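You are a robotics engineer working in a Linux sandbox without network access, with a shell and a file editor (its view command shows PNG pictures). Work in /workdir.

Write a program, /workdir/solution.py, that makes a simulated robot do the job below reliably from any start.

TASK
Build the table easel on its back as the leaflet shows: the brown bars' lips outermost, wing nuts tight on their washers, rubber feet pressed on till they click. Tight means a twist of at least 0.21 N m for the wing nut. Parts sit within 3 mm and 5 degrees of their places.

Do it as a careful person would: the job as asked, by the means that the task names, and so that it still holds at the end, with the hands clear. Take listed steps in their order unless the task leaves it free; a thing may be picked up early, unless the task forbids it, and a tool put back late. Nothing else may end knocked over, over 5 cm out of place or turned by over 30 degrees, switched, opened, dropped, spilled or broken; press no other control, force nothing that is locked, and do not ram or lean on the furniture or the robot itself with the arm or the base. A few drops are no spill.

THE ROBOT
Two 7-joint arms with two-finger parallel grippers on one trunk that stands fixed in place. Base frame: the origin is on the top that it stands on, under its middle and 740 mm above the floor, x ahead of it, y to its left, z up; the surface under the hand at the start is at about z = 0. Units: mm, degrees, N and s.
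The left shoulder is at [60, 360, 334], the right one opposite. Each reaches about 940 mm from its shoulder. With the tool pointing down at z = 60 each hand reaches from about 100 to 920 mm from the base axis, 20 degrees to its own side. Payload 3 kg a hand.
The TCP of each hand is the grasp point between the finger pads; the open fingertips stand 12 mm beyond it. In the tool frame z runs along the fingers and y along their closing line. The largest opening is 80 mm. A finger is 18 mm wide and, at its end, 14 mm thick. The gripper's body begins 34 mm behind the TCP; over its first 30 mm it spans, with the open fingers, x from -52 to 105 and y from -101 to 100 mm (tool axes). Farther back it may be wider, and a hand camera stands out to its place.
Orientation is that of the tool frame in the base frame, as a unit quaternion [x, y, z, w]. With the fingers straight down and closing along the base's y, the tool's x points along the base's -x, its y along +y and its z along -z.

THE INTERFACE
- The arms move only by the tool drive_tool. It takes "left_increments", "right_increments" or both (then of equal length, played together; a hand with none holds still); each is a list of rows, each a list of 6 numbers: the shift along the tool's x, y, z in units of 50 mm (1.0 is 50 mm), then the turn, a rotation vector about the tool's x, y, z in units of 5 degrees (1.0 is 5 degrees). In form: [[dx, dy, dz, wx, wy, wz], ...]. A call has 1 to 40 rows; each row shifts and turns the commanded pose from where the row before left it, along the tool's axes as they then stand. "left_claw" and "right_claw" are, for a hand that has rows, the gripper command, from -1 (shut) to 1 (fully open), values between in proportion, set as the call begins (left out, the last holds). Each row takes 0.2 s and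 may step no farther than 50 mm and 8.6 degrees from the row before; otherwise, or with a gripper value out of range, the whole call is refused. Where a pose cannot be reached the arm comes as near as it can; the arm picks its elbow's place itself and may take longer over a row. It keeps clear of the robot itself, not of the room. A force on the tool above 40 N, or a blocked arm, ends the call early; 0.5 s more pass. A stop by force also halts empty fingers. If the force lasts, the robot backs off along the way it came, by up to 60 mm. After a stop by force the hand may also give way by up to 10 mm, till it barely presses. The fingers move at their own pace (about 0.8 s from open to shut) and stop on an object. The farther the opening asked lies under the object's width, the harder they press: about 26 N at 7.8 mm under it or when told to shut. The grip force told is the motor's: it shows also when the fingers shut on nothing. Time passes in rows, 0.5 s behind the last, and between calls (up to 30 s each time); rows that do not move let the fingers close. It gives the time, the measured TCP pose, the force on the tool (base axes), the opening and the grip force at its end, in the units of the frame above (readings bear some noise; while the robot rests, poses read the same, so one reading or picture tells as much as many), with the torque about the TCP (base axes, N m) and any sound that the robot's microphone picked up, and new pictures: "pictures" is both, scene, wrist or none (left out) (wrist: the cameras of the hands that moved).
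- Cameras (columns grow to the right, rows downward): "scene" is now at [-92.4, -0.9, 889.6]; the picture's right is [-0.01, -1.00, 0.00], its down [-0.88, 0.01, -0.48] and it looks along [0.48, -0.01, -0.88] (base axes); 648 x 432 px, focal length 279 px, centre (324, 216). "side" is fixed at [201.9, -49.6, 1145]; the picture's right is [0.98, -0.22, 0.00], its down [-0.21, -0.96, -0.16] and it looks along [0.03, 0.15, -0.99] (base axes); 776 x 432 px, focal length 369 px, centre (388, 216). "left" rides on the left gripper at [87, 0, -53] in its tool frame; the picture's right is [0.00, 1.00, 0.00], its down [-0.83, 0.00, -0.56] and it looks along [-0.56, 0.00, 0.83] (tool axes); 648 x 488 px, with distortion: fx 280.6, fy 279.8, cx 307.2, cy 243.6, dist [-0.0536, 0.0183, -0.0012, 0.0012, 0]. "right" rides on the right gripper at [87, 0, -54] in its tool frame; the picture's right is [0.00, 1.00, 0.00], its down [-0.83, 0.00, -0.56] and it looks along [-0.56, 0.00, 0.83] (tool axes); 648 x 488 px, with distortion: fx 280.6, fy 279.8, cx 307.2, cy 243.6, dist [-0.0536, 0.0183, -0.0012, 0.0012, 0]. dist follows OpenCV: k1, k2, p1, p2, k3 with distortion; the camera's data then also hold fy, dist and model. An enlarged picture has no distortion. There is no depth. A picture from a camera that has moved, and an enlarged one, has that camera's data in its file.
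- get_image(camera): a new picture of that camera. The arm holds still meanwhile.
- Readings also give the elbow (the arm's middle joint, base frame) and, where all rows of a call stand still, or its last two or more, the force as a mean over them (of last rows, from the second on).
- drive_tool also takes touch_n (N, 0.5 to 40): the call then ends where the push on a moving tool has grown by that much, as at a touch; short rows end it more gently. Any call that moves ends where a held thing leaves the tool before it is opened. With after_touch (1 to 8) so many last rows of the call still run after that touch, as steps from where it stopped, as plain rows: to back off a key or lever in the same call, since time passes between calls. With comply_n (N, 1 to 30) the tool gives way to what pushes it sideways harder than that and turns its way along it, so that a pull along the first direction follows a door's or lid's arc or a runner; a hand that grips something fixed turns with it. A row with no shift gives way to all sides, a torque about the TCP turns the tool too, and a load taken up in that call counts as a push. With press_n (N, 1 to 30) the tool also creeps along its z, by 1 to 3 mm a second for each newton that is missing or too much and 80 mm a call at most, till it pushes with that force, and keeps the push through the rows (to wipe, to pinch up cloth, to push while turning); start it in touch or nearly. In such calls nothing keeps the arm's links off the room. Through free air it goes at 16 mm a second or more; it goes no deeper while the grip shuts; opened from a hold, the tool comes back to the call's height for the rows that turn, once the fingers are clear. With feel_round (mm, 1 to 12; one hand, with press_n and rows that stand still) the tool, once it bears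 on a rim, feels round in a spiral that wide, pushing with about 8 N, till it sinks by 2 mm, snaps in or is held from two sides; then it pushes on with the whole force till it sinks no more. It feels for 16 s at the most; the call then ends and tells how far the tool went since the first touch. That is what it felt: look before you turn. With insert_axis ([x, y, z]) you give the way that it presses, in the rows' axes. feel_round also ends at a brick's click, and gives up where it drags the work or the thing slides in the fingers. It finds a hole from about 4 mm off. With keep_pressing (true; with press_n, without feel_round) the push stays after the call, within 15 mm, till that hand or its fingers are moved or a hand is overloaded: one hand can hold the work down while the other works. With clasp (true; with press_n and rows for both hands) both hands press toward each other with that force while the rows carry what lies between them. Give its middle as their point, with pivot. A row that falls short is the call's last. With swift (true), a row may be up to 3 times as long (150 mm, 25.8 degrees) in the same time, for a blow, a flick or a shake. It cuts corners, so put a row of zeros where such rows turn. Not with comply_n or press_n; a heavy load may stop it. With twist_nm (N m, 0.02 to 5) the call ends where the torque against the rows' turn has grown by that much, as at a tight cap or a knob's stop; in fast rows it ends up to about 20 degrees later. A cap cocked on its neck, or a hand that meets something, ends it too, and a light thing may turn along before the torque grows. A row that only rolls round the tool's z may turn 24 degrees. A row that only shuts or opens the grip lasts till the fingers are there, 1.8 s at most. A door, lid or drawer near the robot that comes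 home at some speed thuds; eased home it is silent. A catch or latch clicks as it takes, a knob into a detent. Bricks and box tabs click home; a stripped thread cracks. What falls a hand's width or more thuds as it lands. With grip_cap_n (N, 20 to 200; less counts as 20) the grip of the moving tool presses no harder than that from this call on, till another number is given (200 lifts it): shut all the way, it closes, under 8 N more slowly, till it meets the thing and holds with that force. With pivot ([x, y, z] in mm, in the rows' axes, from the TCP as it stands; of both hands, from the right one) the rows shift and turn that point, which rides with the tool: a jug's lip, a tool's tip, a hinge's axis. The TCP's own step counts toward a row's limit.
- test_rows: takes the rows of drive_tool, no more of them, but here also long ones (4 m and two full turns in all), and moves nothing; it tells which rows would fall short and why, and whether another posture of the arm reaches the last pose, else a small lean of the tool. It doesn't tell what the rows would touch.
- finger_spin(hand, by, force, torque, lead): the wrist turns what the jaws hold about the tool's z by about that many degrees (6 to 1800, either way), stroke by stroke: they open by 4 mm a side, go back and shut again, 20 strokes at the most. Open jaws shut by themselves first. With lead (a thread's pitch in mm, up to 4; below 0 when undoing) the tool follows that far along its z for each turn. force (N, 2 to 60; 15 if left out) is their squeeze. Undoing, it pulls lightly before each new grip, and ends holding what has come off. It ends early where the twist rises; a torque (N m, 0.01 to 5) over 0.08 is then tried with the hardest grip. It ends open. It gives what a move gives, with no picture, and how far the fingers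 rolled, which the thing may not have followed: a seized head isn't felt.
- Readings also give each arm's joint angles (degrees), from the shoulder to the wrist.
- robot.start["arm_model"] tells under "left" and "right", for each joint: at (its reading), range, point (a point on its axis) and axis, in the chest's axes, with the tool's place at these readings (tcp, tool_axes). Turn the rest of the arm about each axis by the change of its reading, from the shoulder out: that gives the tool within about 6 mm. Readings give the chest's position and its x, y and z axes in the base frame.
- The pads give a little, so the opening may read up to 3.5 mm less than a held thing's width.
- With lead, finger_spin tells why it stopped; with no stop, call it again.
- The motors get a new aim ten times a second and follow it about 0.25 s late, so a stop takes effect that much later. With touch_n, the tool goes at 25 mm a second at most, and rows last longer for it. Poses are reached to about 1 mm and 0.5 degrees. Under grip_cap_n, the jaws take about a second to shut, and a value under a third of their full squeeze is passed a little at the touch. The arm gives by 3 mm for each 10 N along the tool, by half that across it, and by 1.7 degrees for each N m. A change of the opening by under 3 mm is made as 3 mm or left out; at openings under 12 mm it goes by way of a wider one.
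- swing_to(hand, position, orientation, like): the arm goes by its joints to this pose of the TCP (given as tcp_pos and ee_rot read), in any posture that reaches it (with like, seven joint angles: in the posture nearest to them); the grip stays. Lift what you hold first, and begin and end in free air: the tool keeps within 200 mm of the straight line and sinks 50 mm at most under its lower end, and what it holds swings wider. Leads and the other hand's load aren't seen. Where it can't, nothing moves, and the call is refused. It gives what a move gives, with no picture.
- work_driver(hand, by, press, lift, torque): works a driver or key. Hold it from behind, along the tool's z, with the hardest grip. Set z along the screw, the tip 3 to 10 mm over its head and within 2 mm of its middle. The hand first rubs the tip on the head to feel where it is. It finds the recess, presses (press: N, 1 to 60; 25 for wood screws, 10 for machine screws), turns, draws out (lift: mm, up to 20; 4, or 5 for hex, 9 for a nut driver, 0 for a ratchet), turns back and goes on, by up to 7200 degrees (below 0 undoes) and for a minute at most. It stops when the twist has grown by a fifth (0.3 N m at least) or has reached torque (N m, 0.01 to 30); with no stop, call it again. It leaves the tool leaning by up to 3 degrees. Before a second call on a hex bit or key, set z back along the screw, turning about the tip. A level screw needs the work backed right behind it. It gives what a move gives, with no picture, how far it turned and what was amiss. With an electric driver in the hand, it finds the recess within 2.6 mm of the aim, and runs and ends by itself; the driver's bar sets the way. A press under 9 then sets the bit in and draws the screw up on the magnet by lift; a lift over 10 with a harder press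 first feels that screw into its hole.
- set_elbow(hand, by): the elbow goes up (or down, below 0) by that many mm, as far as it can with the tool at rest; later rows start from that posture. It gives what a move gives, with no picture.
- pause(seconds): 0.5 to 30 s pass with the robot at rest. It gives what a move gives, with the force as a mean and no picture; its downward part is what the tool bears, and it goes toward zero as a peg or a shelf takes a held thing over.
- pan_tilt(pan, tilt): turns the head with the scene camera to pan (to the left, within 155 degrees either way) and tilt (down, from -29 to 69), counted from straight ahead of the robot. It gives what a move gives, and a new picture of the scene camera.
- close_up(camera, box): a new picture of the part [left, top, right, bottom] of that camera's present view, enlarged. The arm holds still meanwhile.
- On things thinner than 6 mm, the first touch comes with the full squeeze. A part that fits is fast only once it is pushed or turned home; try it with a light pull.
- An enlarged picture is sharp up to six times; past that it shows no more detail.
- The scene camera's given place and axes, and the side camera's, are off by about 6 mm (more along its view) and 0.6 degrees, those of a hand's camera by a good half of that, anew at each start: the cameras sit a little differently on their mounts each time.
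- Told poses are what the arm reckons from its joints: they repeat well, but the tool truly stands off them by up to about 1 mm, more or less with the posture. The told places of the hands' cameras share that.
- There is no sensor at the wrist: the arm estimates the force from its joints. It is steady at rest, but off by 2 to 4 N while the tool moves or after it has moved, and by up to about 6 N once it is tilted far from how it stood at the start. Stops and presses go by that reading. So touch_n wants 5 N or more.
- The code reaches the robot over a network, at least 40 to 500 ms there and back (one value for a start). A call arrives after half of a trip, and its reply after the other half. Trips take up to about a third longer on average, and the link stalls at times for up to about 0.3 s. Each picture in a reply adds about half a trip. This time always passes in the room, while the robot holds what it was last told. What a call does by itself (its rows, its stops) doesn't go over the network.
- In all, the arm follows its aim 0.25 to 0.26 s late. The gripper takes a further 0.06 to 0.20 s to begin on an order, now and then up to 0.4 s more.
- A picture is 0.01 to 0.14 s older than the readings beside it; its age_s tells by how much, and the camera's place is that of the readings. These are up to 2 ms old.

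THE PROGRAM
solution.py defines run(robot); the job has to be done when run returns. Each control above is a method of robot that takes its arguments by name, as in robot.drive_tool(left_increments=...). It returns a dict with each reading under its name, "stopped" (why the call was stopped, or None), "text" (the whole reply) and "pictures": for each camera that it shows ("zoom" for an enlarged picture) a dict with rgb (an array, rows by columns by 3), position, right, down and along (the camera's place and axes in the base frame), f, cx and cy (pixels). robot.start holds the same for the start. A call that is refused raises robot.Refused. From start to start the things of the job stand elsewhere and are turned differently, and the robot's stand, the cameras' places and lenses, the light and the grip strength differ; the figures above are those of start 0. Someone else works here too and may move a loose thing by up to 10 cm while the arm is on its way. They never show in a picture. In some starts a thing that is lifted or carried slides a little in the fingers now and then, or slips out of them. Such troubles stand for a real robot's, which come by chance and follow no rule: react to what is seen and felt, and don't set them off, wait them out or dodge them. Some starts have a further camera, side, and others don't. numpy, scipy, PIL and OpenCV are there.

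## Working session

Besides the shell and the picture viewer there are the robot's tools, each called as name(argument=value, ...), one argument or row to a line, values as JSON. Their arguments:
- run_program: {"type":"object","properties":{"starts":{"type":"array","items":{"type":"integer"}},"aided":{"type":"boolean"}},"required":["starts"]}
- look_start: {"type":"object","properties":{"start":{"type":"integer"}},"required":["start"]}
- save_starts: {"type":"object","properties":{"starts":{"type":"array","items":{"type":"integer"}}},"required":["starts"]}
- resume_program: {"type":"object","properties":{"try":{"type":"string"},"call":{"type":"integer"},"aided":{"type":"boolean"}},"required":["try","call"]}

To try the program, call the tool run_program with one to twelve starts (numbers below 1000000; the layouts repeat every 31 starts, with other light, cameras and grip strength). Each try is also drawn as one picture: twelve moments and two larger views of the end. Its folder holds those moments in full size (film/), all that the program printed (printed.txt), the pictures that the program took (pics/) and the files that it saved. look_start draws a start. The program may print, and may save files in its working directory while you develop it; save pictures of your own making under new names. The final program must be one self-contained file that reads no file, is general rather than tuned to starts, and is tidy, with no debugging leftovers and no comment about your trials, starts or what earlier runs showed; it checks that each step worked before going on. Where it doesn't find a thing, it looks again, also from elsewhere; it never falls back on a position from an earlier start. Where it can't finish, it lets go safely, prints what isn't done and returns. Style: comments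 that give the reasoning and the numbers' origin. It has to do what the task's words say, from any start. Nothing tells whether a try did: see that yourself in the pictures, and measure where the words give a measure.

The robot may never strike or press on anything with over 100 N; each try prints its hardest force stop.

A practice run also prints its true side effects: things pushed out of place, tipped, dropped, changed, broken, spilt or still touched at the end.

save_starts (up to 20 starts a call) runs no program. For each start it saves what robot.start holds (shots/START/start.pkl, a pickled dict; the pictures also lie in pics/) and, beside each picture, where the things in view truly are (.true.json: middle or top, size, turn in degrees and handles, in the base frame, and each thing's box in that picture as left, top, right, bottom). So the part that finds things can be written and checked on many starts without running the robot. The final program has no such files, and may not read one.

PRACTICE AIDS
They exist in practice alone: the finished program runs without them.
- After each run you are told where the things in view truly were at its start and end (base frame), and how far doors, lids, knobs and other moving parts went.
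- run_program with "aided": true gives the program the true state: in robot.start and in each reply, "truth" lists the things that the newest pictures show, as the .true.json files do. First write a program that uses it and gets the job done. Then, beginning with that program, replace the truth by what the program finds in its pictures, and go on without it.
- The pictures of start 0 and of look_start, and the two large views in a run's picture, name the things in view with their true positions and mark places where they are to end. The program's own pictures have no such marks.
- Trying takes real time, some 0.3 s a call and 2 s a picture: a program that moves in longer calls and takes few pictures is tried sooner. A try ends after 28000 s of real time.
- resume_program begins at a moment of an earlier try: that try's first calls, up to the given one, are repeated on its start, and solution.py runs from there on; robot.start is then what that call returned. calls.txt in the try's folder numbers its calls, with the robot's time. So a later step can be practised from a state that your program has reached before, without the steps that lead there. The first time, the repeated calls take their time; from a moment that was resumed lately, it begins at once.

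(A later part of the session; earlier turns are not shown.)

```bash
cd /workdir; cat src/i_steps.py
```

```text
# ---------------------------------------------------------------- the leaflet's steps

# The easel's pose, the room without the easel, and the room with it.
Site = namedtuple("Site", "F loose space")
Way = namedtuple("Way", "plan holder")      # the working hand's plan, and that of the hand that holds the easel
LEGS = [flat(*(a + b) / 2, FRAME_TOP, heading(b - a)) for a, b in zip(STUDS[:2], STUDS[2:])]
NUT_SEAT = BAR_TOP + WASHER_THICK
NUT_START = STUD_TOP - 4.4                  # a nut sinks this far before the thread begins


def plainest(plans):
    """The first plan in a plain posture, or else the least awkward one."""
    best = None
    for plan in filter(None, plans):
        best = min(best or plan, plan, key=lambda plan: plan.cost)
        if best.cost < 1:
            break
    return best


def holders(site, plan, spots):
    """Plans by which the other hand grips the easel at one of these spots while plan is carried out."""
    for tilt, spot_pose, yaw in itertools.product(TILTS, spots, (0, 180)):
        tool = site.F @ spot_pose @ pinch((0, 0), -1, yaw, tilt)
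        holder = site.space.takes(tool, 34) and site.space.plan(OTHER[plan.hand], [raised(tool, 56), tool], beside=plan.path[-1])
        # The arms' true postures stray from the planned ones, so room between them counts for much.
        apart = arms_apart(plan.hand, plan.path, holder.path[-1]) if holder else 0
        if apart > 54:
            yield holder._replace(cost=holder.cost + max(0, 90 - apart) / 25, mate=plan.path)


def with_holder(site, plan, spots):
    """The Way in which the other hand holds the easel for a plan; or None."""
    holder = plainest(holders(site, plan, spots))
    return holder and Way(plan._replace(mate=holder.path[-1:]), holder)


def assorted(plans):
    """Up to four of the plans, plainest first and no two in like postures."""
    kept = []
    for plan in sorted(plans, key=lambda plan: plan.cost):
        if all(abs(plan.path[0] - other.path[0]).max() > 25 for other in kept):
            kept.append(plan)
    return kept[:4]


class Lay:
    """Lay a stick or a bar over its two pins."""
    stage = "wood"
    SLIDES = [(x, 0, z, 0, pitch, 0) for pitch in (0, 3, -3, 7, -7, 12, -12) for x in (0, 6, -6) for z in (0, 3)]

    def __init__(self, name, kind, place):
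        self.name, self.kind, self.place = name, kind, place
        self.drop = (DOWEL_TOP if kind == "mast" else STUD_TOP) - place[2, 3]
        self.hover = STUD_TOP + 22 - place[2, 3]
        self.adds = {name: list(zip(SHAPES[kind].at(place), SHAPES[kind].inks))}

    def suits(self, load):
        return True

    def way(self, site, hand, load):
        T = site.F @ self.place
        tool = T @ inv(load.T)
        if site.loose.headroom(T, load.shape.cloud)[0] > 3 and site.space.takes(tool, 38):
            plan = site.space.plan(hand, [raised(tool, self.hover), tool])
            return plan and Way(plan, None)
        return None

    def inspect(self, arm):
        """Look at the stick in the fingers and take down how it sits; gives the view."""
        view = arm.look(carry(arm.pose, (30, 0, 0)), 300)
        held, support = arm.measure_load(view, (10, 3, 1, 1, 1.5, 2), (3, 1.5, 0.8, 0.5), self.SLIDES)
        if support < 0.4:
            raise Trouble(f"the {self.name} has slid too far in the fingers")
        arm.load.T = held
        view.hide(arm.load)
        return view

    def lower(self, arm, tool, radius):
        """Lower the stick to tool, circling by radius where it meets its pins. Tells whether it went over both.

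        An end that lands on a pin's tip turns the stick in the fingers with hardly any force, so the camera has to tell.
        """
        def over_seat():
            self.inspect(arm)
            return carry(arm.pose @ arm.load.T, arm.load.shape.holes)[:, 2].max() - PLY - self.place[2, 3]

        arm.go(raised(tool, self.hover - 8))
        arm.centre(raised(tool, self.drop + 2))
        top = arm.aim
        coil = [shift(*carry(turn("z", angle), (radius, 0, -1.5 - angle / 200))) @ top for angle in range(0, 901, 60) if radius]
        arm.go(*coil, raised(top, -7.5), step=2.5, touch_n=6)
        note("begun", arm.pose[2, 3] - tool[2, 3] - self.drop, radius)  #DBG
        if over_seat() > self.drop - 2.7:
            return False
        arm.sink(raised(top, -self.drop - 5.5), 6, 3)
        note("left to go", arm.pose[2, 3] - tool[2, 3])  #DBG
        return arm.pose[2, 3] < tool[2, 3] + 3 and over_seat() < 4.5

    def carry_out(self, job, way):
        arm, frame = job.arms[way.plan.hand], job.frame
        arm.travel(job.bench.space(), way.plan)
        # A hole clears its pin by 0.55 mm and the pin's chamfer adds 1 mm; circling widens that.
        for radius in (0, 1.4, 2.4, 1.8):
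            job.bench.locate(arm, frame, self.inspect(arm))
            tool = frame.T @ self.place @ inv(arm.load.T)
            if not (job.site().space.takes(raised(tool, 2), 34) and arm.passes(raised(tool, self.hover), tool)):
                raise Trouble(f"the {self.name} has slid too far in the fingers")
            if self.lower(arm, tool, radius):
                break
            arm.aim = arm.pose
            arm.go(at_least(arm.aim, tool[2, 3] + self.hover), step=8)
        else:
            raise Trouble(f"the {self.name} would not go over its pins")
        load, arm.aim = arm.load, arm.pose
        arm.let_go()
        arm.go(raised(arm.aim, self.hover), step=15)
        with suppress(Stuck):       # from higher up all of the stick is in view
            arm.rise(85 - self.hover)
        if self.sight(arm, frame.T) is None:
            job.bench.parts.append(load.at(frame.T @ self.place))
            raise Trouble(f"the {self.name} did not stay in its place", frame.middle)

    def sight(self, arm, F):
        """The stick's pose, if it is seen in its place on the easel at F."""
        shape, place = SHAPES[self.kind], F @ self.place
        view = arm.look(carry(place, shape.middle), shape.radius + 15)
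        T, support = fit(view, shape, place, np.array([1.5, 1.5, 1, 0.5, 1, 1]), (3, 1.5, 0.8), place[:3, :3])
        off = norm(carry(T, shape.corners) - carry(place, shape.corners)).max()
        note("laid", self.name, untwist(inv(place) @ T), "%.1f %.2f" % (off, support))  #DBG
        tag(view, "laid", kind=self.kind, T0=place, T1=T, score=support)  #DBG
        return T if support > 0.4 and off < 5 else None


def sight_stud(arm, F, stud):
    """Where a bare stud's axis meets the table, from a close look; None if it is not seen on the easel at F."""
    T = shift(*carry(F, (*stud, 0)))
    view = arm.look(T[:3, 3] + (0, 0, 45), 14)
    S, support = fit(view, SHAPES["stud"], T, np.array([10, 10, 0, 0, 0, 0.0]), (3, 2, 1, 0.6))
    note("stud", (S - T)[:2, 3], "%.2f" % support)  #DBG
    tag(view, "stud", kind="stud", T0=T, T1=S, score=support)  #DBG
    return S[:3, 3] if support > 0.6 else None


def on_easel(job, arm, sight, *arguments):
    """What sight finds on the easel; a touch may have shifted that, so it is located afresh before a second look."""
    found = sight(arm, job.frame.T, *arguments)
    if found is None:
        job.bench.locate(arm, job.frame)
        found = sight(arm, job.frame.T, *arguments)
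    return found


class Fitting:
    """What the steps with a small part have in common."""
    SLIDES = [(x, 0, z, 0, pitch, 0) for pitch in (0, 15, -15) for x in (0, 2.7, -2.7, 5.4, -5.4) for z in (0, 2.7)]
    GIVE = {"washer": (3, 1, 0.7, 2, 5, 0), "nut": (3, 1, 2, 2, 5, 10), "foot": (0.7, 1, 3, 2, 5, 0)}

    def inspect(self, arm):
        """Look at the part in the fingers and take down how it sits.

        Gives how far it has slid, where 1 is the least that can be told (2 mm or 6 degrees); infinity if it is not made out.
        """
        if self.kind == "nut" and arm.opening < 8:      # its boss has slipped out, and it hangs by a wing
            arm.load.T = shift(z=8) @ arm.load.T
            raise Trouble(f"the {self.name} has slid too far in the fingers")
        view = arm.look(carry(arm.pose @ arm.load.T, arm.load.shape.middle), arm.load.shape.radius + 8)
        # Seen end on, a foot's outline is the same however it is tilted, so it would fit many a slide.
        end_on = self.kind == "foot" and abs((inv(MOUNT) @ arm.load.T)[2, 2]) > 0.8
        held, support = arm.measure_load(view, self.GIVE[self.kind], (2, 1, 0.6), () if end_on else self.SLIDES)
        change = untwist(inv(arm.load.T) @ held)
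        slid = max(norm(change[:3]) / 2, norm(change[3:5]) / 6) if support > 0.45 else np.inf
        if 1 < slid < np.inf:
            arm.load.T = held
        elif slid <= 1 and self.kind == "washer":       # its clean rim tells about twice as well as the pick did
            arm.load.T = arm.load.T @ shift(*0.7 * change[:2])
        return slid

    def arrive(self, job, arm, way):
        """Carry the part to where the way begins. Gives that way, or a new one if the part has slid."""
        arm.travel(job.bench.space(), way.plan)
        slid = self.inspect(arm)
        if slid > 1:
            # A part that has slid far is better set down and taken afresh, unless that has not helped.
            way = (slid < 2 or job.tries > 2) and self.way(job.site(), arm.hand, arm.load)
            if not way:
                raise Trouble(f"the {self.name} has slid too far in the fingers")
            arm.travel(job.bench.space(), way.plan)
        return way


class Thread(Fitting):
    """Put a washer or a nut on its stud."""
    TAPS = [(1.3, 0), (-1.3, 0), (0, 1.2), (0, -1.2), (2.6, 0), (-2.6, 0)]

    def __init__(self, kind, index, washer=None):
        self.name, self.kind, self.stud, self.washer = f"{kind} {index + 1}", kind, STUDS[index], washer
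        self.stage = "washers" if kind == "washer" else self.name
        self.rest = BAR_TOP if kind == "washer" else NUT_START
        radius, height = (9, WASHER_THICK) if kind == "washer" else (16.5, 18)
        self.place = shift(*self.stud, self.rest)
        self.adds = {self.name: [(lathe([(radius, self.rest), (radius, self.rest + height)], shift(*self.stud), 12), None)]}
        self.yaw = 0.0          # how the part was put on, against the frame

    def suits(self, load):
        """Whether the part can stand upright with the hand tilted by no more than 40 degrees; past that it hides the stud."""
        return load.T[2, 2] < -0.76

    def deepest(self, space, tool):
        """How far the tool can go down from where the part is level with the stud's tip, and still open its fingers."""
        return min(STUD_TOP - self.rest, *(space.headroom(tool, hand_points(opening))[0] - 1 for opening in (18, 28)))

    def way(self, site, hand, load):
        def plan(yaw):
            tool = site.F @ flat(*self.stud, STUD_TOP, yaw) @ inv(load.T)
            deep = self.deepest(site.space, tool)
            return deep > 4 and site.space.plan(hand, [raised(tool, 44), raised(tool, -deep)])

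        # Fingers that close across the bar are farthest from its lip.
        best = self.suits(load) and plainest(plan(yaw) for yaw in (90, 270, 60, 120, 240, 300, 30, 150, 210, 330, 0, 180))
        return best and Way(best, None)

    def put_on(self, job, arm, top):
        """Lower the part over the stud whose tip is at top; tells whether it went on."""
        tool = flat(*top, heading((arm.aim @ arm.load.T)[:, 0])) @ inv(arm.load.T)
        deep = max(self.deepest(job.site().space, tool), 4)

        def depth():
            return top[2] - (arm.pose @ arm.load.T)[2, 3]

        def tap(ahead, aside, hover):
            arm.centre(shift(*carry(turn("z", heading(tool[:, 1])), (aside, ahead, hover))) @ tool)
            arm.sink(raised(arm.aim, -deep - 2.5 - hover), 7, 1.5)
            note("depth", depth(), deep, ahead, aside)  #DBG
            if 1.3 < depth() < 0.6 * deep:      # past the chamfer, and only rubbing
                arm.sink(raised(arm.aim, depth() - deep - 3), 7, 1.5)
                note("depth", depth(), deep)  #DBG
            return depth() > 0.6 * deep

        arm.go(raised(tool, 12))
        missed = not tap(0, 0, 2.5)
        if missed and self.kind == "washer":
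            arm.aim = arm.pose
            arm.feel_in((0, 0, -1))
            note("felt", (tool - arm.pose)[:3, 3])  #DBG
        elif missed and depth() > -4.5:
            # Feeling round would wrench a nut out of the pads, so it taps at spots as far apart as its hole catches the
            # stud's tip. They lie mostly ahead and behind, where the camera tells worst how the nut sits.
            hover = 2.5 - min(depth(), 0)
            for spot in self.TAPS:
                if tap(*spot, hover):
                    break
        arm.aim = arm.pose
        # The tool also gets down if a nut is pushed up between the pads, or a washer tips and passes beside the stud.
        tipped = 1 < self.inspect(arm) < np.inf and self.kind == "washer"
        return depth() > deep / 2 and not tipped

    def carry_out(self, job, way):
        arm = job.arms[way.plan.hand]
        for _ in range(3):
            self.arrive(job, arm, way)
            foot = on_easel(job, arm, sight_stud, self.stud)
            if foot is None and self.sight(arm, job.frame.T) is not None:
                return job.put_aside(arm)       # one from an earlier try is on the stud after all
            if foot is not None and self.washer and self.washer.sight(arm, self.dragged(job.frame.T, foot)) is None:
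                job.undo(self.washer)
                raise Trouble(f"the {self.washer.name} is off its stud", foot)
            if self.put_on(job, arm, (carry(job.frame.T, (*self.stud, 0)) if foot is None else foot) + (0, 0, STUD_TOP)):
                break
            arm.go(raised(arm.aim, 44), step=8)
            way = self.way(job.site(), arm.hand, arm.load)
            if not way:
                raise Trouble(f"the {self.name} has slid too far in the fingers")
        else:
            raise Trouble(f"the {self.name} would not go over its stud")
        released = arm.pose @ arm.load.T
        self.yaw = heading(released[:, 0]) - heading(job.frame.T[:, 0])
        arm.let_go(9)
        arm.go(raised(arm.aim, 46), step=12)
        # Feeling for the stud drags the easel along, so the part is first sought where it was let go.
        if self.sight(arm, self.dragged(job.frame.T, released[:3, 3])) is None and on_easel(job, arm, self.sight) is None:
            raise Trouble(f"the {self.name} is not on its stud", released[:3, 3])

    def dragged(self, F, point):
        """The easel's pose F, shifted so that this stud is under the point."""
        return shift(*(point - carry(F, (*self.stud, 0)))[:2]) @ F

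    def sight(self, arm, F, level=None):
        """The part's pose, if it is seen on its stud, at about that level, on the easel at F."""
        place = F @ flat(*self.stud, level or self.rest, self.yaw)
        view = arm.look(place[:3, 3] + (0, 0, 5), 24)
        if sample(view.paint(view.hiders), view.project(place[None, :3, 3]))[0] > 0.5:
            return None
        if self.kind == "washer":
            view.hiders += SHAPES["stud"].at(shift(*place[:2, 3]))
        T, best = None, 0.58        # a part that is there has from 0.66 of its edges in place, a bare stud up to 0.52
        for yaw in range(0, 180, 20 if self.kind == "nut" else 180):
            give = np.array([3, 3, 1.5, 0, 0, 20.0 * (self.kind == "nut")])
            found, support = fit(view, SHAPES[self.kind], place @ turn("z", yaw), give, (3, 2, 1, 0.6))
            if support > best:
                T, best = found, support
            if best > 0.8:
                break
        note("on stud", self.name, untwist(inv(place) @ T) if T is not None else None, "%.2f" % best)  #DBG
        tag(view, "on stud", kind=self.kind, T0=place, T1=T, score=best)  #DBG
        if T is not None and self.kind == "washer":     # it could as well lie beside the stud
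            view.hide(arm.load)
            stud, support = fit(view, SHAPES["stud"], shift(*T[:2, 3]), np.array([3, 3, 0, 0, 0, 0.0]), (3, 2, 1, 0.6))
            note("through", (stud - T)[:2, 3], "%.2f" % support)  #DBG
            if support < 0.5 or norm((stud - T)[:2, 3]) > 1.5:
                return None
        return T


class Tighten:
    """Run a nut down by half turns and tighten it, while the other hand holds the far end of the easel."""
    kind = None
    GRIP = 14           # the TCP over the nut's underside: the pads have the boss, and the wings between them

    def __init__(self, nut):
        self.name, self.stage, self.nut, self.stud = f"tightening {nut.name}", nut.stage, nut, nut.stud
        self.spots = [shift(150, 0, FRAME_TOP)] if self.stud[0] < 0 else [leg @ shift(-126) for leg in LEGS]
        self.adds = {nut.name: [(lathe([(16.5, NUT_SEAT), (16.5, NUT_SEAT + 18)], shift(*self.stud), 12), None)]}
        self.bottom = NUT_START

    def strokes(self, site, hand, beside=None):
        """Plans for a half turn clockwise and the way back above the wings, from the middle of the wrist's range outward."""
        point = carry(site.F, (*self.stud, NUT_SEAT + self.GRIP))
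        middle = heading(point - SHOULDER[hand]) + 180 + ZERO[hand][6]
        for yaw in middle + 90 + np.array([0, 30, -30, 55, -55]):
            poses = [down(point, yaw - turned) for turned in (0, 90, 180)]
            back = [raised(T, 36) for T in poses[::-1]]
            if site.loose.headroom(between(*poses[:2], 9, 15) + between(*poses[1:], 9, 15), hand_points(20)).min() > 0:
                plan = site.space.plan(hand, [back[-1], *poses, *back], 2, beside)
                if plan and site.space.admits(hand, self.drift(plan), slack=99).all():
                    yield plan

    @staticmethod
    def drift(plan):
        """The postures that strokes lead to in time: the robot swings its elbow out till the last joint stays under 100 degrees."""
        end = plan.path[abs(plan.path[:, 6]).argmax()]
        q = solve_arm(plan.hand, link_frames(plan.hand, end)[0, 7])
        return np.vstack([end, q[(100 < q[:, 6] * np.sign(end[6])) & (abs(q[:, 6]) < abs(end[6])) & (abs(q - end).max(1) < 80)]])

    def way(self, site, hand, _):
        ways = (with_holder(site, plan, self.spots) for plan in itertools.islice(self.strokes(site, hand), 3))
        return next(filter(None, ways), None)

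    def find_nut(self, job, arm):
        """The nut's pose on its stud: as it is seen, or else as the strokes so far have left it."""
        T = on_easel(job, arm, self.nut.sight, self.bottom)
        if T is None and self.bottom > NUT_SEAT + 3 and sight_stud(arm, job.frame.T, self.stud) is not None:
            self.bottom = NUT_START
            job.undo(self.nut)
            raise Trouble(f"the {self.nut.name} is off its stud", job.frame.middle)
        return job.frame.T @ flat(*self.stud, self.bottom, self.nut.yaw) if T is None else T

    def regrip(self, arm, start, back):
        """Let go of the nut, roll back by this angle above its wings, and come down at start."""
        above = at_least(arm.aim, start[2, 3] + 26)
        arm.go(*[above @ turn("z", back * share) for share in (0, 0.5, 1)], raised(start, 22), step=14, angle=23, opening=19, wait=3)
        arm.sink(start, 7, 5)
        if arm.pose[2, 3] > start[2, 3] + 2:    # at some headings a corner of the open fingers just meets a bar's lip
            arm.grip(15.5)
            arm.sink(start, 7, 5)
        if arm.pose[2, 3] > start[2, 3] + 3:
            raise Trouble("the fingers came down on a nut's wing")

    def run_down(self, job, arm, first):
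        """Turn the nut by strokes that begin at the heading first. Tells whether it came tight."""
        def rolled():
            return wrap(first - heading(arm.aim[:, 0]) - 90) + 90

        nut, stops = self.find_nut(job, arm), 0
        wings = first - heading(nut[:, 0])
        # From its start the nut has 6 mm to go at a pitch of 1 mm, which makes twelve strokes.
        for _ in range(24):
            if not stops or wings > 168:
                # The wings are alike, so either will do. Once the nut resists, they stay 25 degrees behind the pads.
                wings = max(wings - 205, -20) if stops else (wings + 20) % 180 - 20
                self.regrip(arm, down((*nut[:2, 3], self.bottom + self.GRIP), first - wings), wings - rolled())
                pressed = raised(arm.aim, -1.5)     # that presses with 4 N, and follows the thread
            else:
                pressed = arm.aim
            angle = max(180 - wings, 35)
            stopped = arm.go(*[pressed @ turn("z", angle * share) for share in (0, 0.5, 1)],
                             angle=23, opening=0, wait=2, twist_nm=0.5)
            note("stroke", round(wings), round(rolled()), stopped, "opening %.1f torque %.2f z %.1f" % (arm.opening, arm.read("wrist_torque")[2], arm.pose[2, 3]))  #DBG
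            self.bottom = max(self.bottom - (rolled() - wings) / 360, NUT_SEAT)
            self.nut.yaw, wings = heading(arm.aim[:, 0]) - heading(job.frame.T[:, 0]), rolled()
            # The told torque strays by 0.2 N m, so 0.5 N m, three times running, is safely over the 0.21 N m asked for.
            stops = stops + 1 if stopped else 0
            if stops == 3:
                return True
        return False

    def carry_out(self, job, way):
        holder = job.hold(job.frame, way.holder)
        arm = holder.other
        plans = assorted(plan._replace(cost=plan.cost + max(0, 90 - arms_apart(arm.hand, plan.path, holder.q)) / 25)
                         for plan in self.strokes(job.site(), arm.hand, holder.q))
        if not plans:
            raise Stuck("there was no room to turn a nut")
        plan = arm.travel(job.bench.space(), *plans)
        arm.grip(19)
        tight = self.run_down(job, arm, heading(plan.poses[0][:, 0]))
        arm.go(raised(arm.aim, 36), step=15, opening=19, wait=3)
        seated = self.find_nut(job, arm)[2, 3] < NUT_SEAT + 3
        holder.let_go()
        job.link.lift(LOW + 6)
        if not (tight and seated):
            raise Trouble(f"the {self.nut.name} did not come tight on its washer")


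class Press(Fitting):
    """Press a foot on its peg, while the other hand holds that leg."""
    kind = "foot"
    RUN = PEG_ROOT - PEG_TIP + 10       # the push starts 10 mm before the peg

    def __init__(self, index):
        self.name = self.stage = f"foot {index + 1}"
        self.leg = LEGS[index]
        self.place = self.leg @ shift(PEG_ROOT, 0, PLY / 2) @ turn("y", -90)
        self.adds = {self.name: [(SHAPES["foot"].at(self.place)[0], None)]}
        self.spots = [self.leg @ shift(x) for x in (40, 15, 55)]

    def seated(self, F, load):
        return min((F @ self.place @ turn("z", flip) @ inv(load.T) for flip in (0, 180)), key=lambda tool: tool[2, 2])

    def suits(self, load):
        """Whether the foot can lie level with the hand tilted by no more than 60 degrees, or 45 with its camera lowered."""
        tool = self.seated(np.eye(4), load)
        return tool[2, 2] < -0.5 and tool[2, 0] > -0.7

    def way(self, site, hand, load):
        tool, along = self.seated(site.F, load), (site.F @ self.leg)[:3, 0]
        start, end = shift(*-self.RUN * along) @ tool, shift(*10 * along) @ tool
        if self.suits(load) and site.space.takes(tool, 30) and site.space.takes(start, 30):
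            plan = site.space.plan(hand, [raised(start, 60), start, end])
            # With its camera lowered the hand sees the peg badly, so the other tilt is the better one.
            plan = plan and plan._replace(cost=plan.cost + 2 * (tool[2, 0] < 0))
            return plan and with_holder(site, plan, self.spots)
        return None

    def carry_out(self, job, way):
        arm, frame = job.arms[way.plan.hand], job.frame
        way = self.arrive(job, arm, way)
        arm.anchored = True
        holder = job.hold(frame, *assorted([way.holder, *holders(job.site(), way.plan, self.spots)]))
        leg = frame.T @ self.leg
        along = leg[:3, 0]
        start = shift(*-self.RUN * along) @ self.seated(frame.T, arm.load)
        arm.go(raised(start, 25), step=15)
        if arm.sink(start, 7):
            raise Trouble("something was in the fingers' way", start[:3, 3])
        view = arm.look(carry(leg, (PEG_ROOT, 0, 6)), 35)
        T, support = fit(view, SHAPES["leg"], leg, np.array([3, 3, 0, 0, 0, 0.0]), (3, 2, 1, 0.6))
        note("peg", untwist(inv(leg) @ T), "%.2f" % support)  #DBG
        tag(view, "peg", kind="leg", T0=leg, T1=T, score=support)  #DBG
        tool = shift(*(T - leg)[:3, 3] * (support > 0.4)) @ self.seated(frame.T, arm.load)
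        arm.centre(shift(*(7 - self.RUN) * along) @ tool, along)
        clicked = self.push(arm, tool, along)
        if clicked:
            arm.let_go()
        arm.go(shift(*-self.RUN * along) @ tool, step=8)
        arm.anchored = False
        holder.let_go()
        job.link.lift(LOW + 6)
        if not clicked:
            raise Trouble(f"the {self.name} did not click")

    def sight(self, arm, F):
        """The foot's pose, if it is seen right home on its peg on the easel at F."""
        place = F @ self.place
        view = arm.look(carry(place, (0, 0, FOOT_LONG / 2)), 30)
        T, support = fit(view, SHAPES["foot"], place, np.array([1, 1, 3, 0, 0, 0.0]), (3, 2, 1, 0.6), place[:3, :3])
        note("on peg", self.name, untwist(inv(place) @ T), "%.2f" % support)  #DBG
        tag(view, "on peg", kind="foot", T0=place, T1=T, score=support)  #DBG
        return T if support > 0.7 and norm((T - place)[:3, 3]) < 2 else None

    @staticmethod
    def push(arm, tool, along):
        """Push the foot over the peg and home; tells whether it clicked."""
        def short():
            return (tool - arm.pose)[:3, 3] @ along

        arm.sink(shift(*14 * along) @ arm.aim, 6, 2)
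        note("short", short())  #DBG
        if short() > 8:
            arm.aim = arm.pose
            arm.feel_in(along)
            note("felt", short())  #DBG
            if short() > 8:
                return False
        # The push grows by about 5 N a step; such fits take 24 N at the most.
        before = arm.read("force")
        for _ in range(16):
            if "heard" in arm.link.reading["text"] or (before - arm.read("force")) @ along > 30:
                break
            arm.go(shift(*2.5 * along) @ arm.aim, step=1.3)
            note("push", round(short(), 1), (before - arm.read("force")) @ along, "heard" in arm.link.reading["text"])  #DBG
        clicked, arm.aim = "heard" in arm.link.reading["text"], arm.pose
        return clicked


WASHERS = [Thread("washer", index) for index in range(4)]
NUTS = [Thread("nut", index, washer) for index, washer in enumerate(WASHERS)]
STEPS = [Lay("mast", "mast", shift(z=FRAME_TOP)), Lay("first leg", "leg", LEGS[0]), Lay("second leg", "leg", LEGS[1]),
         # A bar's lip is on its +y side, and has to face away from the frame's middle.
         Lay("ledge", "ledge", flat(*DOWELS[0], FRAME_TOP + PLY, 90)), Lay("top bar", "bar", flat(*DOWELS[1], FRAME_TOP + PLY, -90)),
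         *WASHERS, *[step for nut in NUTS for step in (nut, Tighten(nut))], Press(0), Press(1)]


@lru_cache(None)
def easel(done):
    """The easel's shape once so many steps are done."""
    pieces = {"frame": list(zip(SHAPES["frame"].solids, SHAPES["frame"].inks))}
    for step in STEPS[:done]:
        pieces.update(step.adds)
    return Shape([solid for piece in pieces.values() for solid in piece])
```

```bash
cd /workdir; cat src/g_bench.py; cat ex/r2.py
```

```text
# ---------------------------------------------------------------- what lies where

# Each hand surveys from 400 mm up, over the leaflets. Tilted by 27 degrees at x = 380, its camera sees the table
# from the robot's plinths to the wall; the second row of stations is for what the fingers or a leaflet hid.
STATIONS = [(380, {"left": (560, 330, 100), "right": (-130, -360, -590, -800)}),
            (540, {"right": (-245, -475, -705, -15), "left": (215, 445)})]
LIKELY = 0.55       # a lower score is not taken for a part
CELL = 4
GRID = np.dstack([*np.indices(MAP_SIZE // CELL), np.zeros(MAP_SIZE // CELL)]) * CELL + (*MAP_CORNER + CELL / 2, 0)
ROBOT_FEET = [lathe([(r + 2, 0), (r + 2, z + r)], shift(x, y)) for x, y, z, r in np.vstack([PLINTHS, POST[:2]])]
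LEVELS = (0, BOARD_TOP, PLY, FRAME_TOP, FRAME_TOP + PLY, BAR_TOP)      # on which a small part can lie


def bears(beds, point, within):
    """Whether the map of heights beds has this point's level somewhere so near to it."""
    return (abs(beds.height(point + lathe([(within, 0), (within / 3, 0)], sides=8)) - point[2]) < 1.5).any()


def footprint(solids, grow=0, size=GRID.shape[:2]):
    return stencil(size, [(corners[:, :2] - MAP_CORNER) / CELL - 0.5 for corners in solids], grow)


def chart(mat, parts, sights):
    """The lasting obstacles, and the mask of the table, from the cells where the mat and where parts were seen.

    sights lists, for each picture, the camera's place and the cells in view.
    """
    labels, _ = ndimage.label(cv2.morphologyEx(mat, cv2.MORPH_OPEN, disc(4)))
    wide = np.isin(labels, 1 + np.flatnonzero(np.bincount(labels.ravel())[1:] > 1500))
    table = stencil(mat.shape, [np.argwhere(wide)])
    far, left = GRID[table > 0].max(0)[:2]
    tall = [np.array([(-1, 0, 0, far)]), np.array([(0, -1, 0, left)])]      # the walls, a little beyond the mat

    # A leaflet is a rectangle without mat that has mat before it and beside it.
    covered, size = 1 - mat, (120, 150)
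    origin = shift(*MAP_CORNER + (35 * CELL, 75 * CELL))
    for _ in range(3):
        found = []
        for yaw in range(-30, 31, 2):
            T = origin @ turn("z", yaw)
            inside = footprint([carry(T, TENT)], size=size)
            beside = footprint([carry(T, block(-14, 90, -224, 224, 0, 0))], size=size) > inside
            score, at = slide(np.pad(covered, ((0, 0), (0, 75)), constant_values=1), inside, beside)
            found.append((score, shift(*at * CELL) @ T))
        score, T = max(found, key=lambda find: find[0])
        note("tent", round(score, 2), T[:2, 3], heading(T[:, 0]))  #DBG
        if score < 0.68:
            break
        tall.append(ConvexHull(carry(T, TENT)).equations)
        covered[footprint([carry(T, TENT)], 3) > 0] = 0
    # Whatever else hides the mat, the robot's own feet aside, is taken to be about as high as it is wide.
    # That does not go for cells that no picture showed, as behind a leaflet.
    clutter = covered & cv2.erode(table, disc(2)) & ~parts & ~footprint(ROBOT_FEET, 8)
    cells = np.nonzero(clutter)
    clutter[cells] = np.any([in_view[cells] & ~np.any([hidden(eye, GRID[cells], faces - (0, 0, 0, 15)) for faces in tall[2:]], 0)
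                             for eye, in_view in sights], 0)
    heights = np.zeros(mat.shape, np.uint8)
    for radius, height in ((0, 22), (4, 60), (7, 150), (23, 255)):
        heights[cv2.dilate(cv2.erode(clutter, disc(radius)), disc(1.4 * radius + 1)) > 0] = height
    return Space(heights.repeat(CELL, 0).repeat(CELL, 1), tall).plus(ROBOT_FEET), table.repeat(CELL, 0).repeat(CELL, 1)


class Part:
    def __init__(self, kind, shape, T, score=1.0):
        self.kind, self.shape, self.T, self.score = kind, shape, T, score

    def at(self, T):
        return Part(self.kind, self.shape, T, self.score)

    @property
    def middle(self):
        return carry(self.T, self.shape.middle)

    @property
    def solids(self):
        return self.shape.at(self.T)

    @property
    def floor(self):
        return carry(self.T, self.shape.corners)[:, 2].min()

    @property
    def perched(self):
        return abs(self.floor - PERCH_TOP) < 1.5

    @property
    def rolled(self):
        """Whether this is a stick that does not lie on its broad side, or a nut that stands on its wings."""
        return abs(roll_of(self.T)) > (25 if self.kind in STICKS else 160 if self.kind == "nut" else 180)

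    @property
    def sure(self):
        """True parts score from 0.78, shiny ones and a half-built easel from 0.68; a paint pan up to 0.72 as a foot."""
        return self.score > (0.66 if self.kind in ("washer", "nut") or self.shape is not SHAPES[self.kind] else 0.76)

    def pieces(self, *inks):
        return [solid for solid, ink in zip(self.solids, self.shape.inks) if ink in inks]


class Bench:
    """What is known of the table: the lasting obstacles and the loose parts."""

    def __init__(self, link):
        self.link, self.arms = link, link.arms
        self.parts, self.kit = [], dict(KIT)    # kit counts what should lie about
        self.shapes = dict(SHAPES)              # the frame's grows as the easel is built
        self.table, self.board_way = None, np.zeros(2)
        # The cells where this survey has seen the mat or a part, and where any survey has.
        self.mat_seen, self.parts_seen, self.bare = np.zeros((3, *GRID.shape[:2]), np.uint8)
        self.sights = []
        # Till the first survey, anything ahead may be as tall as a leaflet.
        self.room = Space().plus([np.array(block(350, 850, -1100, 1100, 0, 255))])

    def of_kind(self, kind):
        return [part for part in self.parts if part.kind == kind]

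    def lacks(self, kind):
        return sum(part.sure for part in self.of_kind(kind)) < self.kit.get(kind, 0)

    def solids(self, without=()):
        return [solid for part in self.parts if part not in without for solid in part.solids]

    def space(self, *without):
        return self.room.plus(self.solids(without))

    def on_table(self, points):
        cells = np.clip((points[:, :2] - MAP_CORNER).astype(int), 0, MAP_SIZE - 1)
        return self.table[cells[:, 0], cells[:, 1]].all()

    def supports(self, view, point, kind, beds):
        """Where a part that shows at this point may rest; a small one on its perch, or on any of the levels in beds."""
        def at(level):
            return view.ground(view.project(point), level + SHAPES[kind].middle[2]) - (0, 0, SHAPES[kind].middle[2])

        if kind not in SMALL:
            return [np.r_[point[:2], 0]]
        perch = min((norm(carry(board.T, PERCHES) - at(PERCH_TOP)).min() for board in self.of_kind("board") if kind == "washer"), default=99)
        levels = [level for level in LEVELS if perch > 10 and bears(beds, at(level), 12)] + [PERCH_TOP] * int(perch < 22)
        return [at(level) for level in levels or [0]]

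    def make_out(self, view, shapes, point, reach, others):
        """The Part of one of these shapes that a close view shows near point, among the other parts; or None."""
        def sighted(rest):
            seen = identify(view, shapes, rest, reach, beds)
            # Seen from one side, a small part fits about as well at a level where nothing is under it.
            afloat = seen.kind in SMALL and rest[2] in LEVELS and not bears(beds, (*carry(seen.T, shapes[seen.kind].middle)[:2], rest[2]), 4)
            return seen._replace(score=seen.score - 0.2 * afloat)

        kind, solids = next(iter(shapes)), [solid for part in others for solid in part.pieces("wood", "board")]
        beds = Space().plus(solids, 0)
        view.known = [solid for part in others if part.kind in WOOD for solid in part.solids]
        if kind in SMALL:
            view.screens = [ConvexHull(solid).equations + (0, 0, 0, 0.5) for solid in solids
                            if norm(np.clip(point, solid.min(0), solid.max(0)) - point) < 60]
        seen = max(map(sighted, self.supports(view, point, kind, beds)), key=lambda seen: seen.score)
        tag(view, "clue", kinds=list(shapes), point=point, reach=reach, kind=seen.kind, T0=seen.T, T1=seen.T, score=seen.score, count=len(self.shapes["frame"].solids))  #DBG
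        note("seen", list(shapes), np.round(point), round(reach), seen.kind, round(seen.score, 2), *([] if seen.T is None else [round(lean(seen.T)), seen.T[:3, 3], round(heading(seen.T[:, 2]))]), level=1 if seen.score > 0.4 else 2)  #DBG
        if seen.score < LIKELY:
            return None
        T = seen.T
        if seen.kind == "board":
            # The board's outline is the same end for end; the washers show on which side the perches are.
            def washers(T):
                spots = carry(T, PERCHES[:, None] + [(6, 0, 1.6), (-6, 0, 1.6)])
                return sample(view.inked("grey"), view.project(spots)).sum() + 0.3 * T[:2, 0] @ self.board_way
            T = max((T, T @ turn("z", 180)), key=washers)
            self.board_way = T[:2, 0]
        elif seen.kind == "washer":
            T = flat(*T[:3, 3], heading(self.board_way))
        return Part(seen.kind, self.shapes[seen.kind], T, seen.score)

    def candidates(self, ink, radius, least):
        """The shapes, by kind, that a blob of this ink and radius may show at least this share of."""
        return {kind: shape for kind, shape in self.shapes.items()
                if shape.colour == ink and (self.lacks(kind) or kind == "foot")
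                and (least if kind in STICKS else 0.45) < radius / shape.radius < (2.2 if kind in WOOD else 1.9)}

    def scan(self, arm, within, least):
        """Take in the whole view, and look closely at each unknown blob within that far to the side."""
        view, tried = arm.look(), []
        if arm.mat is None:
            arm.mat = view.mat = mat_colour(view.rgb)
            if arm.mat is None:
                return
        tag(view, "station")  #DBG
        for _ in range(40):
            sure = [part for part in self.parts if part.sure]
            beds = [solid for part in sure for solid in part.pieces("wood", "pale")]
            known = [solid for part in sure if part.kind != "board" for solid in part.pieces(None, "hole", "steel", "grey", "brass", "black")]
            # A small part that has fallen may lie on wood.
            strays = [SHAPES[kind].colour for kind in SMALL if self.lacks(kind) and self.table is not None]
            for ink, blob in clues(view, known, beds, strays):
                outline = view.ground(np.argwhere(blob)[:, ::-1], 10)
                centre, radius = cv2.minEnclosingCircle(outline[:, :2].astype(np.float32))
                # The height of a small part is not known before the board is.
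                shapes = self.candidates(ink, radius, least) if ink in ("board", "wood") or least < 0.5 or not self.lacks("board") else None
                if shapes and abs(centre[1] - view.T[1, 3]) < within and all(norm(np.subtract(centre, c)) > 3 for c in tried):
                    break
            else:
                break
            tried.append(centre)
            unseen = max(max(shape.radius for shape in shapes.values()) - radius, 0)
            close = arm.look((*centre, 10), radius + 15 + unseen)
            close.blob = outline
            part = self.make_out(close, shapes, (*centre, 10), 8 + max(radius / 2, unseen), sure)
            if part and (part.sure or not view.paint(beds)[blob > 0].any()):
                rivals = [other for other in self.parts if other.shape.colour == part.shape.colour
                          and norm(other.middle - part.middle) < max(10, 0 if other.sure else part.shape.radius / 3)]
                if all(part.score > other.score for other in rivals):
                    self.parts = [other for other in self.parts if other not in rivals] + [part]
        pixels = view.project(GRID)
        in_view = view.inside(pixels) & (sample(view.paint(view.hiders, 5), pixels) == 0)
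        self.sights.append((view.T[:3, 3], in_view))
        self.mat_seen |= (sample(cv2.erode(view.inked("mat"), disc(1)), pixels) > 0.5) & in_view
        self.parts_seen |= footprint([solid for part in self.parts if part.sure for solid in part.solids], 4)

    def redraw(self):
        self.bare |= self.mat_seen | self.parts_seen
        self.room, self.table = chart(self.mat_seen, self.parts_seen | footprint(self.solids(), 4), self.sights)

    def survey(self):
        """Look over the whole table afresh, till the kit is complete."""
        space = self.space()
        self.parts, self.sights, self.mat_seen[:], self.parts_seen[:] = [], [], 0, 0
        if self.table is None:
            self.link.lift(400, 35)
        for row, (x, stations) in enumerate(STATIONS):
            for hand, y in [(hand, y) for hand in stations for y in stations[hand]]:
                # Stations at the right end are left out where no mat has been seen so far out.
                on_table = y > -500 or self.mat_seen[GRID[..., 1] < y + 100].sum() > 100
                plan = on_table and (row == 0 or any(map(self.lacks, KIT))) and space.plan(hand, [down((x, y, 400), 180, 27)])
                if plan:
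                    arm = self.arms[hand]
                    arm.travel(space, plan)
                    if arm.mount is MOUNT:
                        arm.calibrate()
                    self.scan(arm, 260, 0.25 if row else 0.5)
            self.redraw()
            space = self.space()
            if not any(map(self.lacks, KIT)):
                break

    def overlook(self, point, heights):
        """Bring an empty hand to where its camera looks down on a point. Gives that arm, or None."""
        space = self.space()
        hands = sorted((hand for hand in HANDS if self.arms[hand].load is None), key=lambda hand: norm(SHOULDER[hand] - point))
        poses = [down((x, point[1], z), 180, 27) for z in heights for x in (point[0] + 60, 380)]
        plan = next(filter(None, (space.plan(hand, [T]) for T in poses if space.takes(raised(T, -CRUISE), 80) for hand in hands)), None)
        if plan:
            self.arms[plan.hand].travel(space, plan)
            self.arms[plan.hand].grip(80)
        return plan and self.arms[plan.hand]

    def search(self, point):
        """Look again from above at everything within 150 mm of this point, and from elsewhere if something is missing."""
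        stale = [part for part in self.parts if norm((part.middle - point)[:2]) < 150]
        held = [arm.load.kind for arm in self.arms.values() if arm.load]
        for step in ((0, 0, 0), (70, 110, 0), (70, -110, 0)):
            arm = self.overlook(np.add(point, step), (260, 330, 400))
            if arm:
                self.parts = [part for part in self.parts if part not in stale or part.kind == "frame"]
                for frame in set(stale) & set(self.parts):
                    with suppress(Trouble):     # it is then dropped, and the scan finds it
                        self.measure(arm, frame)
                stale = []
                self.scan(arm, 400, 0.25)
                if not any(self.lacks(kind) for kind in KIT if kind not in held):
                    break
        self.redraw()

    def measure(self, arm, part, view=None):
        """Look again where a part lies. Raises Trouble if it is gone."""
        view = view or arm.look(part.middle, part.shape.radius + 15)
        others = [other for other in self.parts if other is not part and other.sure]
        seen = None if part.kind in WOOD else self.make_out(view, {part.kind: part.shape}, part.middle, 15, others)
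        T, support = refine(view, part.shape, part.T, np.array([10, 10, 0, 0, 0, 3.0]))
        if part.kind in WOOD:
            # Shadows and a grazing view cost the easel up to half of its edges; a wrong fit would also have moved it.
            least = 0.7 if part.kind in STICKS else 0.42 if norm(untwist(inv(part.T) @ T)) < 4 else 0.56
            tag(view, "locate", kind=part.kind, T0=part.T, T1=T, score=support, count=len(part.shape.solids))  #DBG
            note("locate", part.kind, "%.2f" % support, carry(T, part.shape.middle) - part.middle)  #DBG
            seen = (Part(part.kind, part.shape, T, max(part.score, 0.8)) if support > least
                    else self.make_out(view, {part.kind: part.shape}, part.middle, 15, others))
        elif support > 0.7 and seen and seen.score < part.score - 0.05 and abs(lean(seen.T) - lean(part.T)) > 20:
            seen = part.at(T)       # a poorer view does not overrule how it was seen to lie
        # Something black that only half looks like a foot is left alone, unless it has come to lie where nothing else was.
        if not seen or (part.kind == "foot" and not seen.sure and not self.bare[footprint(seen.solids) > 0].all()):
            self.parts.remove(part)
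            raise Trouble(f"the {part.kind} was not where it had been", part.middle)
        part.T, part.score = seen.T, seen.score

    def locate(self, arm, part, view=None):
        """As measure, and raises Trouble if the plans made for the part are void."""
        before = part.at(part.T)
        self.measure(arm, part, view)
        if norm(part.middle - before.middle) > 15 or abs(lean(part.T) - lean(before.T)) > 20:
            raise Trouble(f"the {part.kind} had been moved")

def main(robot):
    job=resumed(robot,2); B=job.bench; B.survey()
    def tip(kind):
        for _ in range(5):
            part=next((p for p in B.of_kind(kind) if p.rolled),None)
            note('STATE',kind,[(round(roll_of(p.T)),p.middle.round()) for p in B.of_kind(kind)])
            if not part: return
            try:
                if not (job.improve(STEPS[2],part,np.array([300,0,0.])) or job.uncover(part)): note('cannot'); return
            except Trouble as t:
                note('TROUBLE',t); job.recover(t)
    tip('bar')
    for kind,roll in (('ledge',85),('ledge',-85),('bar',-85)):
        try:
            part=B.of_kind(kind)[0]
            if part.rolled: continue
            pick=next(job.picks(part)); arm=job.take(pick)
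            for T in itertools.islice(job.free_poses(part,np.array([380,-650,0.])),600):
                tool=raised(T@turn('x',roll)@inv(arm.load.T),0); tool[2,3]=112
                if B.space().headroom(T,lathe([(100,0),(60,0),(30,0)]))[0]<0: continue
                plan=B.space().takes(tool,50) and B.space().plan(arm.hand,[raised(tool,60),tool])
                if plan: break
            arm.travel(B.space(),plan); arm.go(tool); arm.let_go(); arm.go(raised(arm.aim,60)@turn('x',0)); 
            arm.go(shift(*(-60*arm.aim[:3,2]))@arm.aim); arm.load=None
            B.search(T[:3,3]); tip(kind)
        except Trouble as t:
            note('TROUBLE',t); job.recover(t)
```

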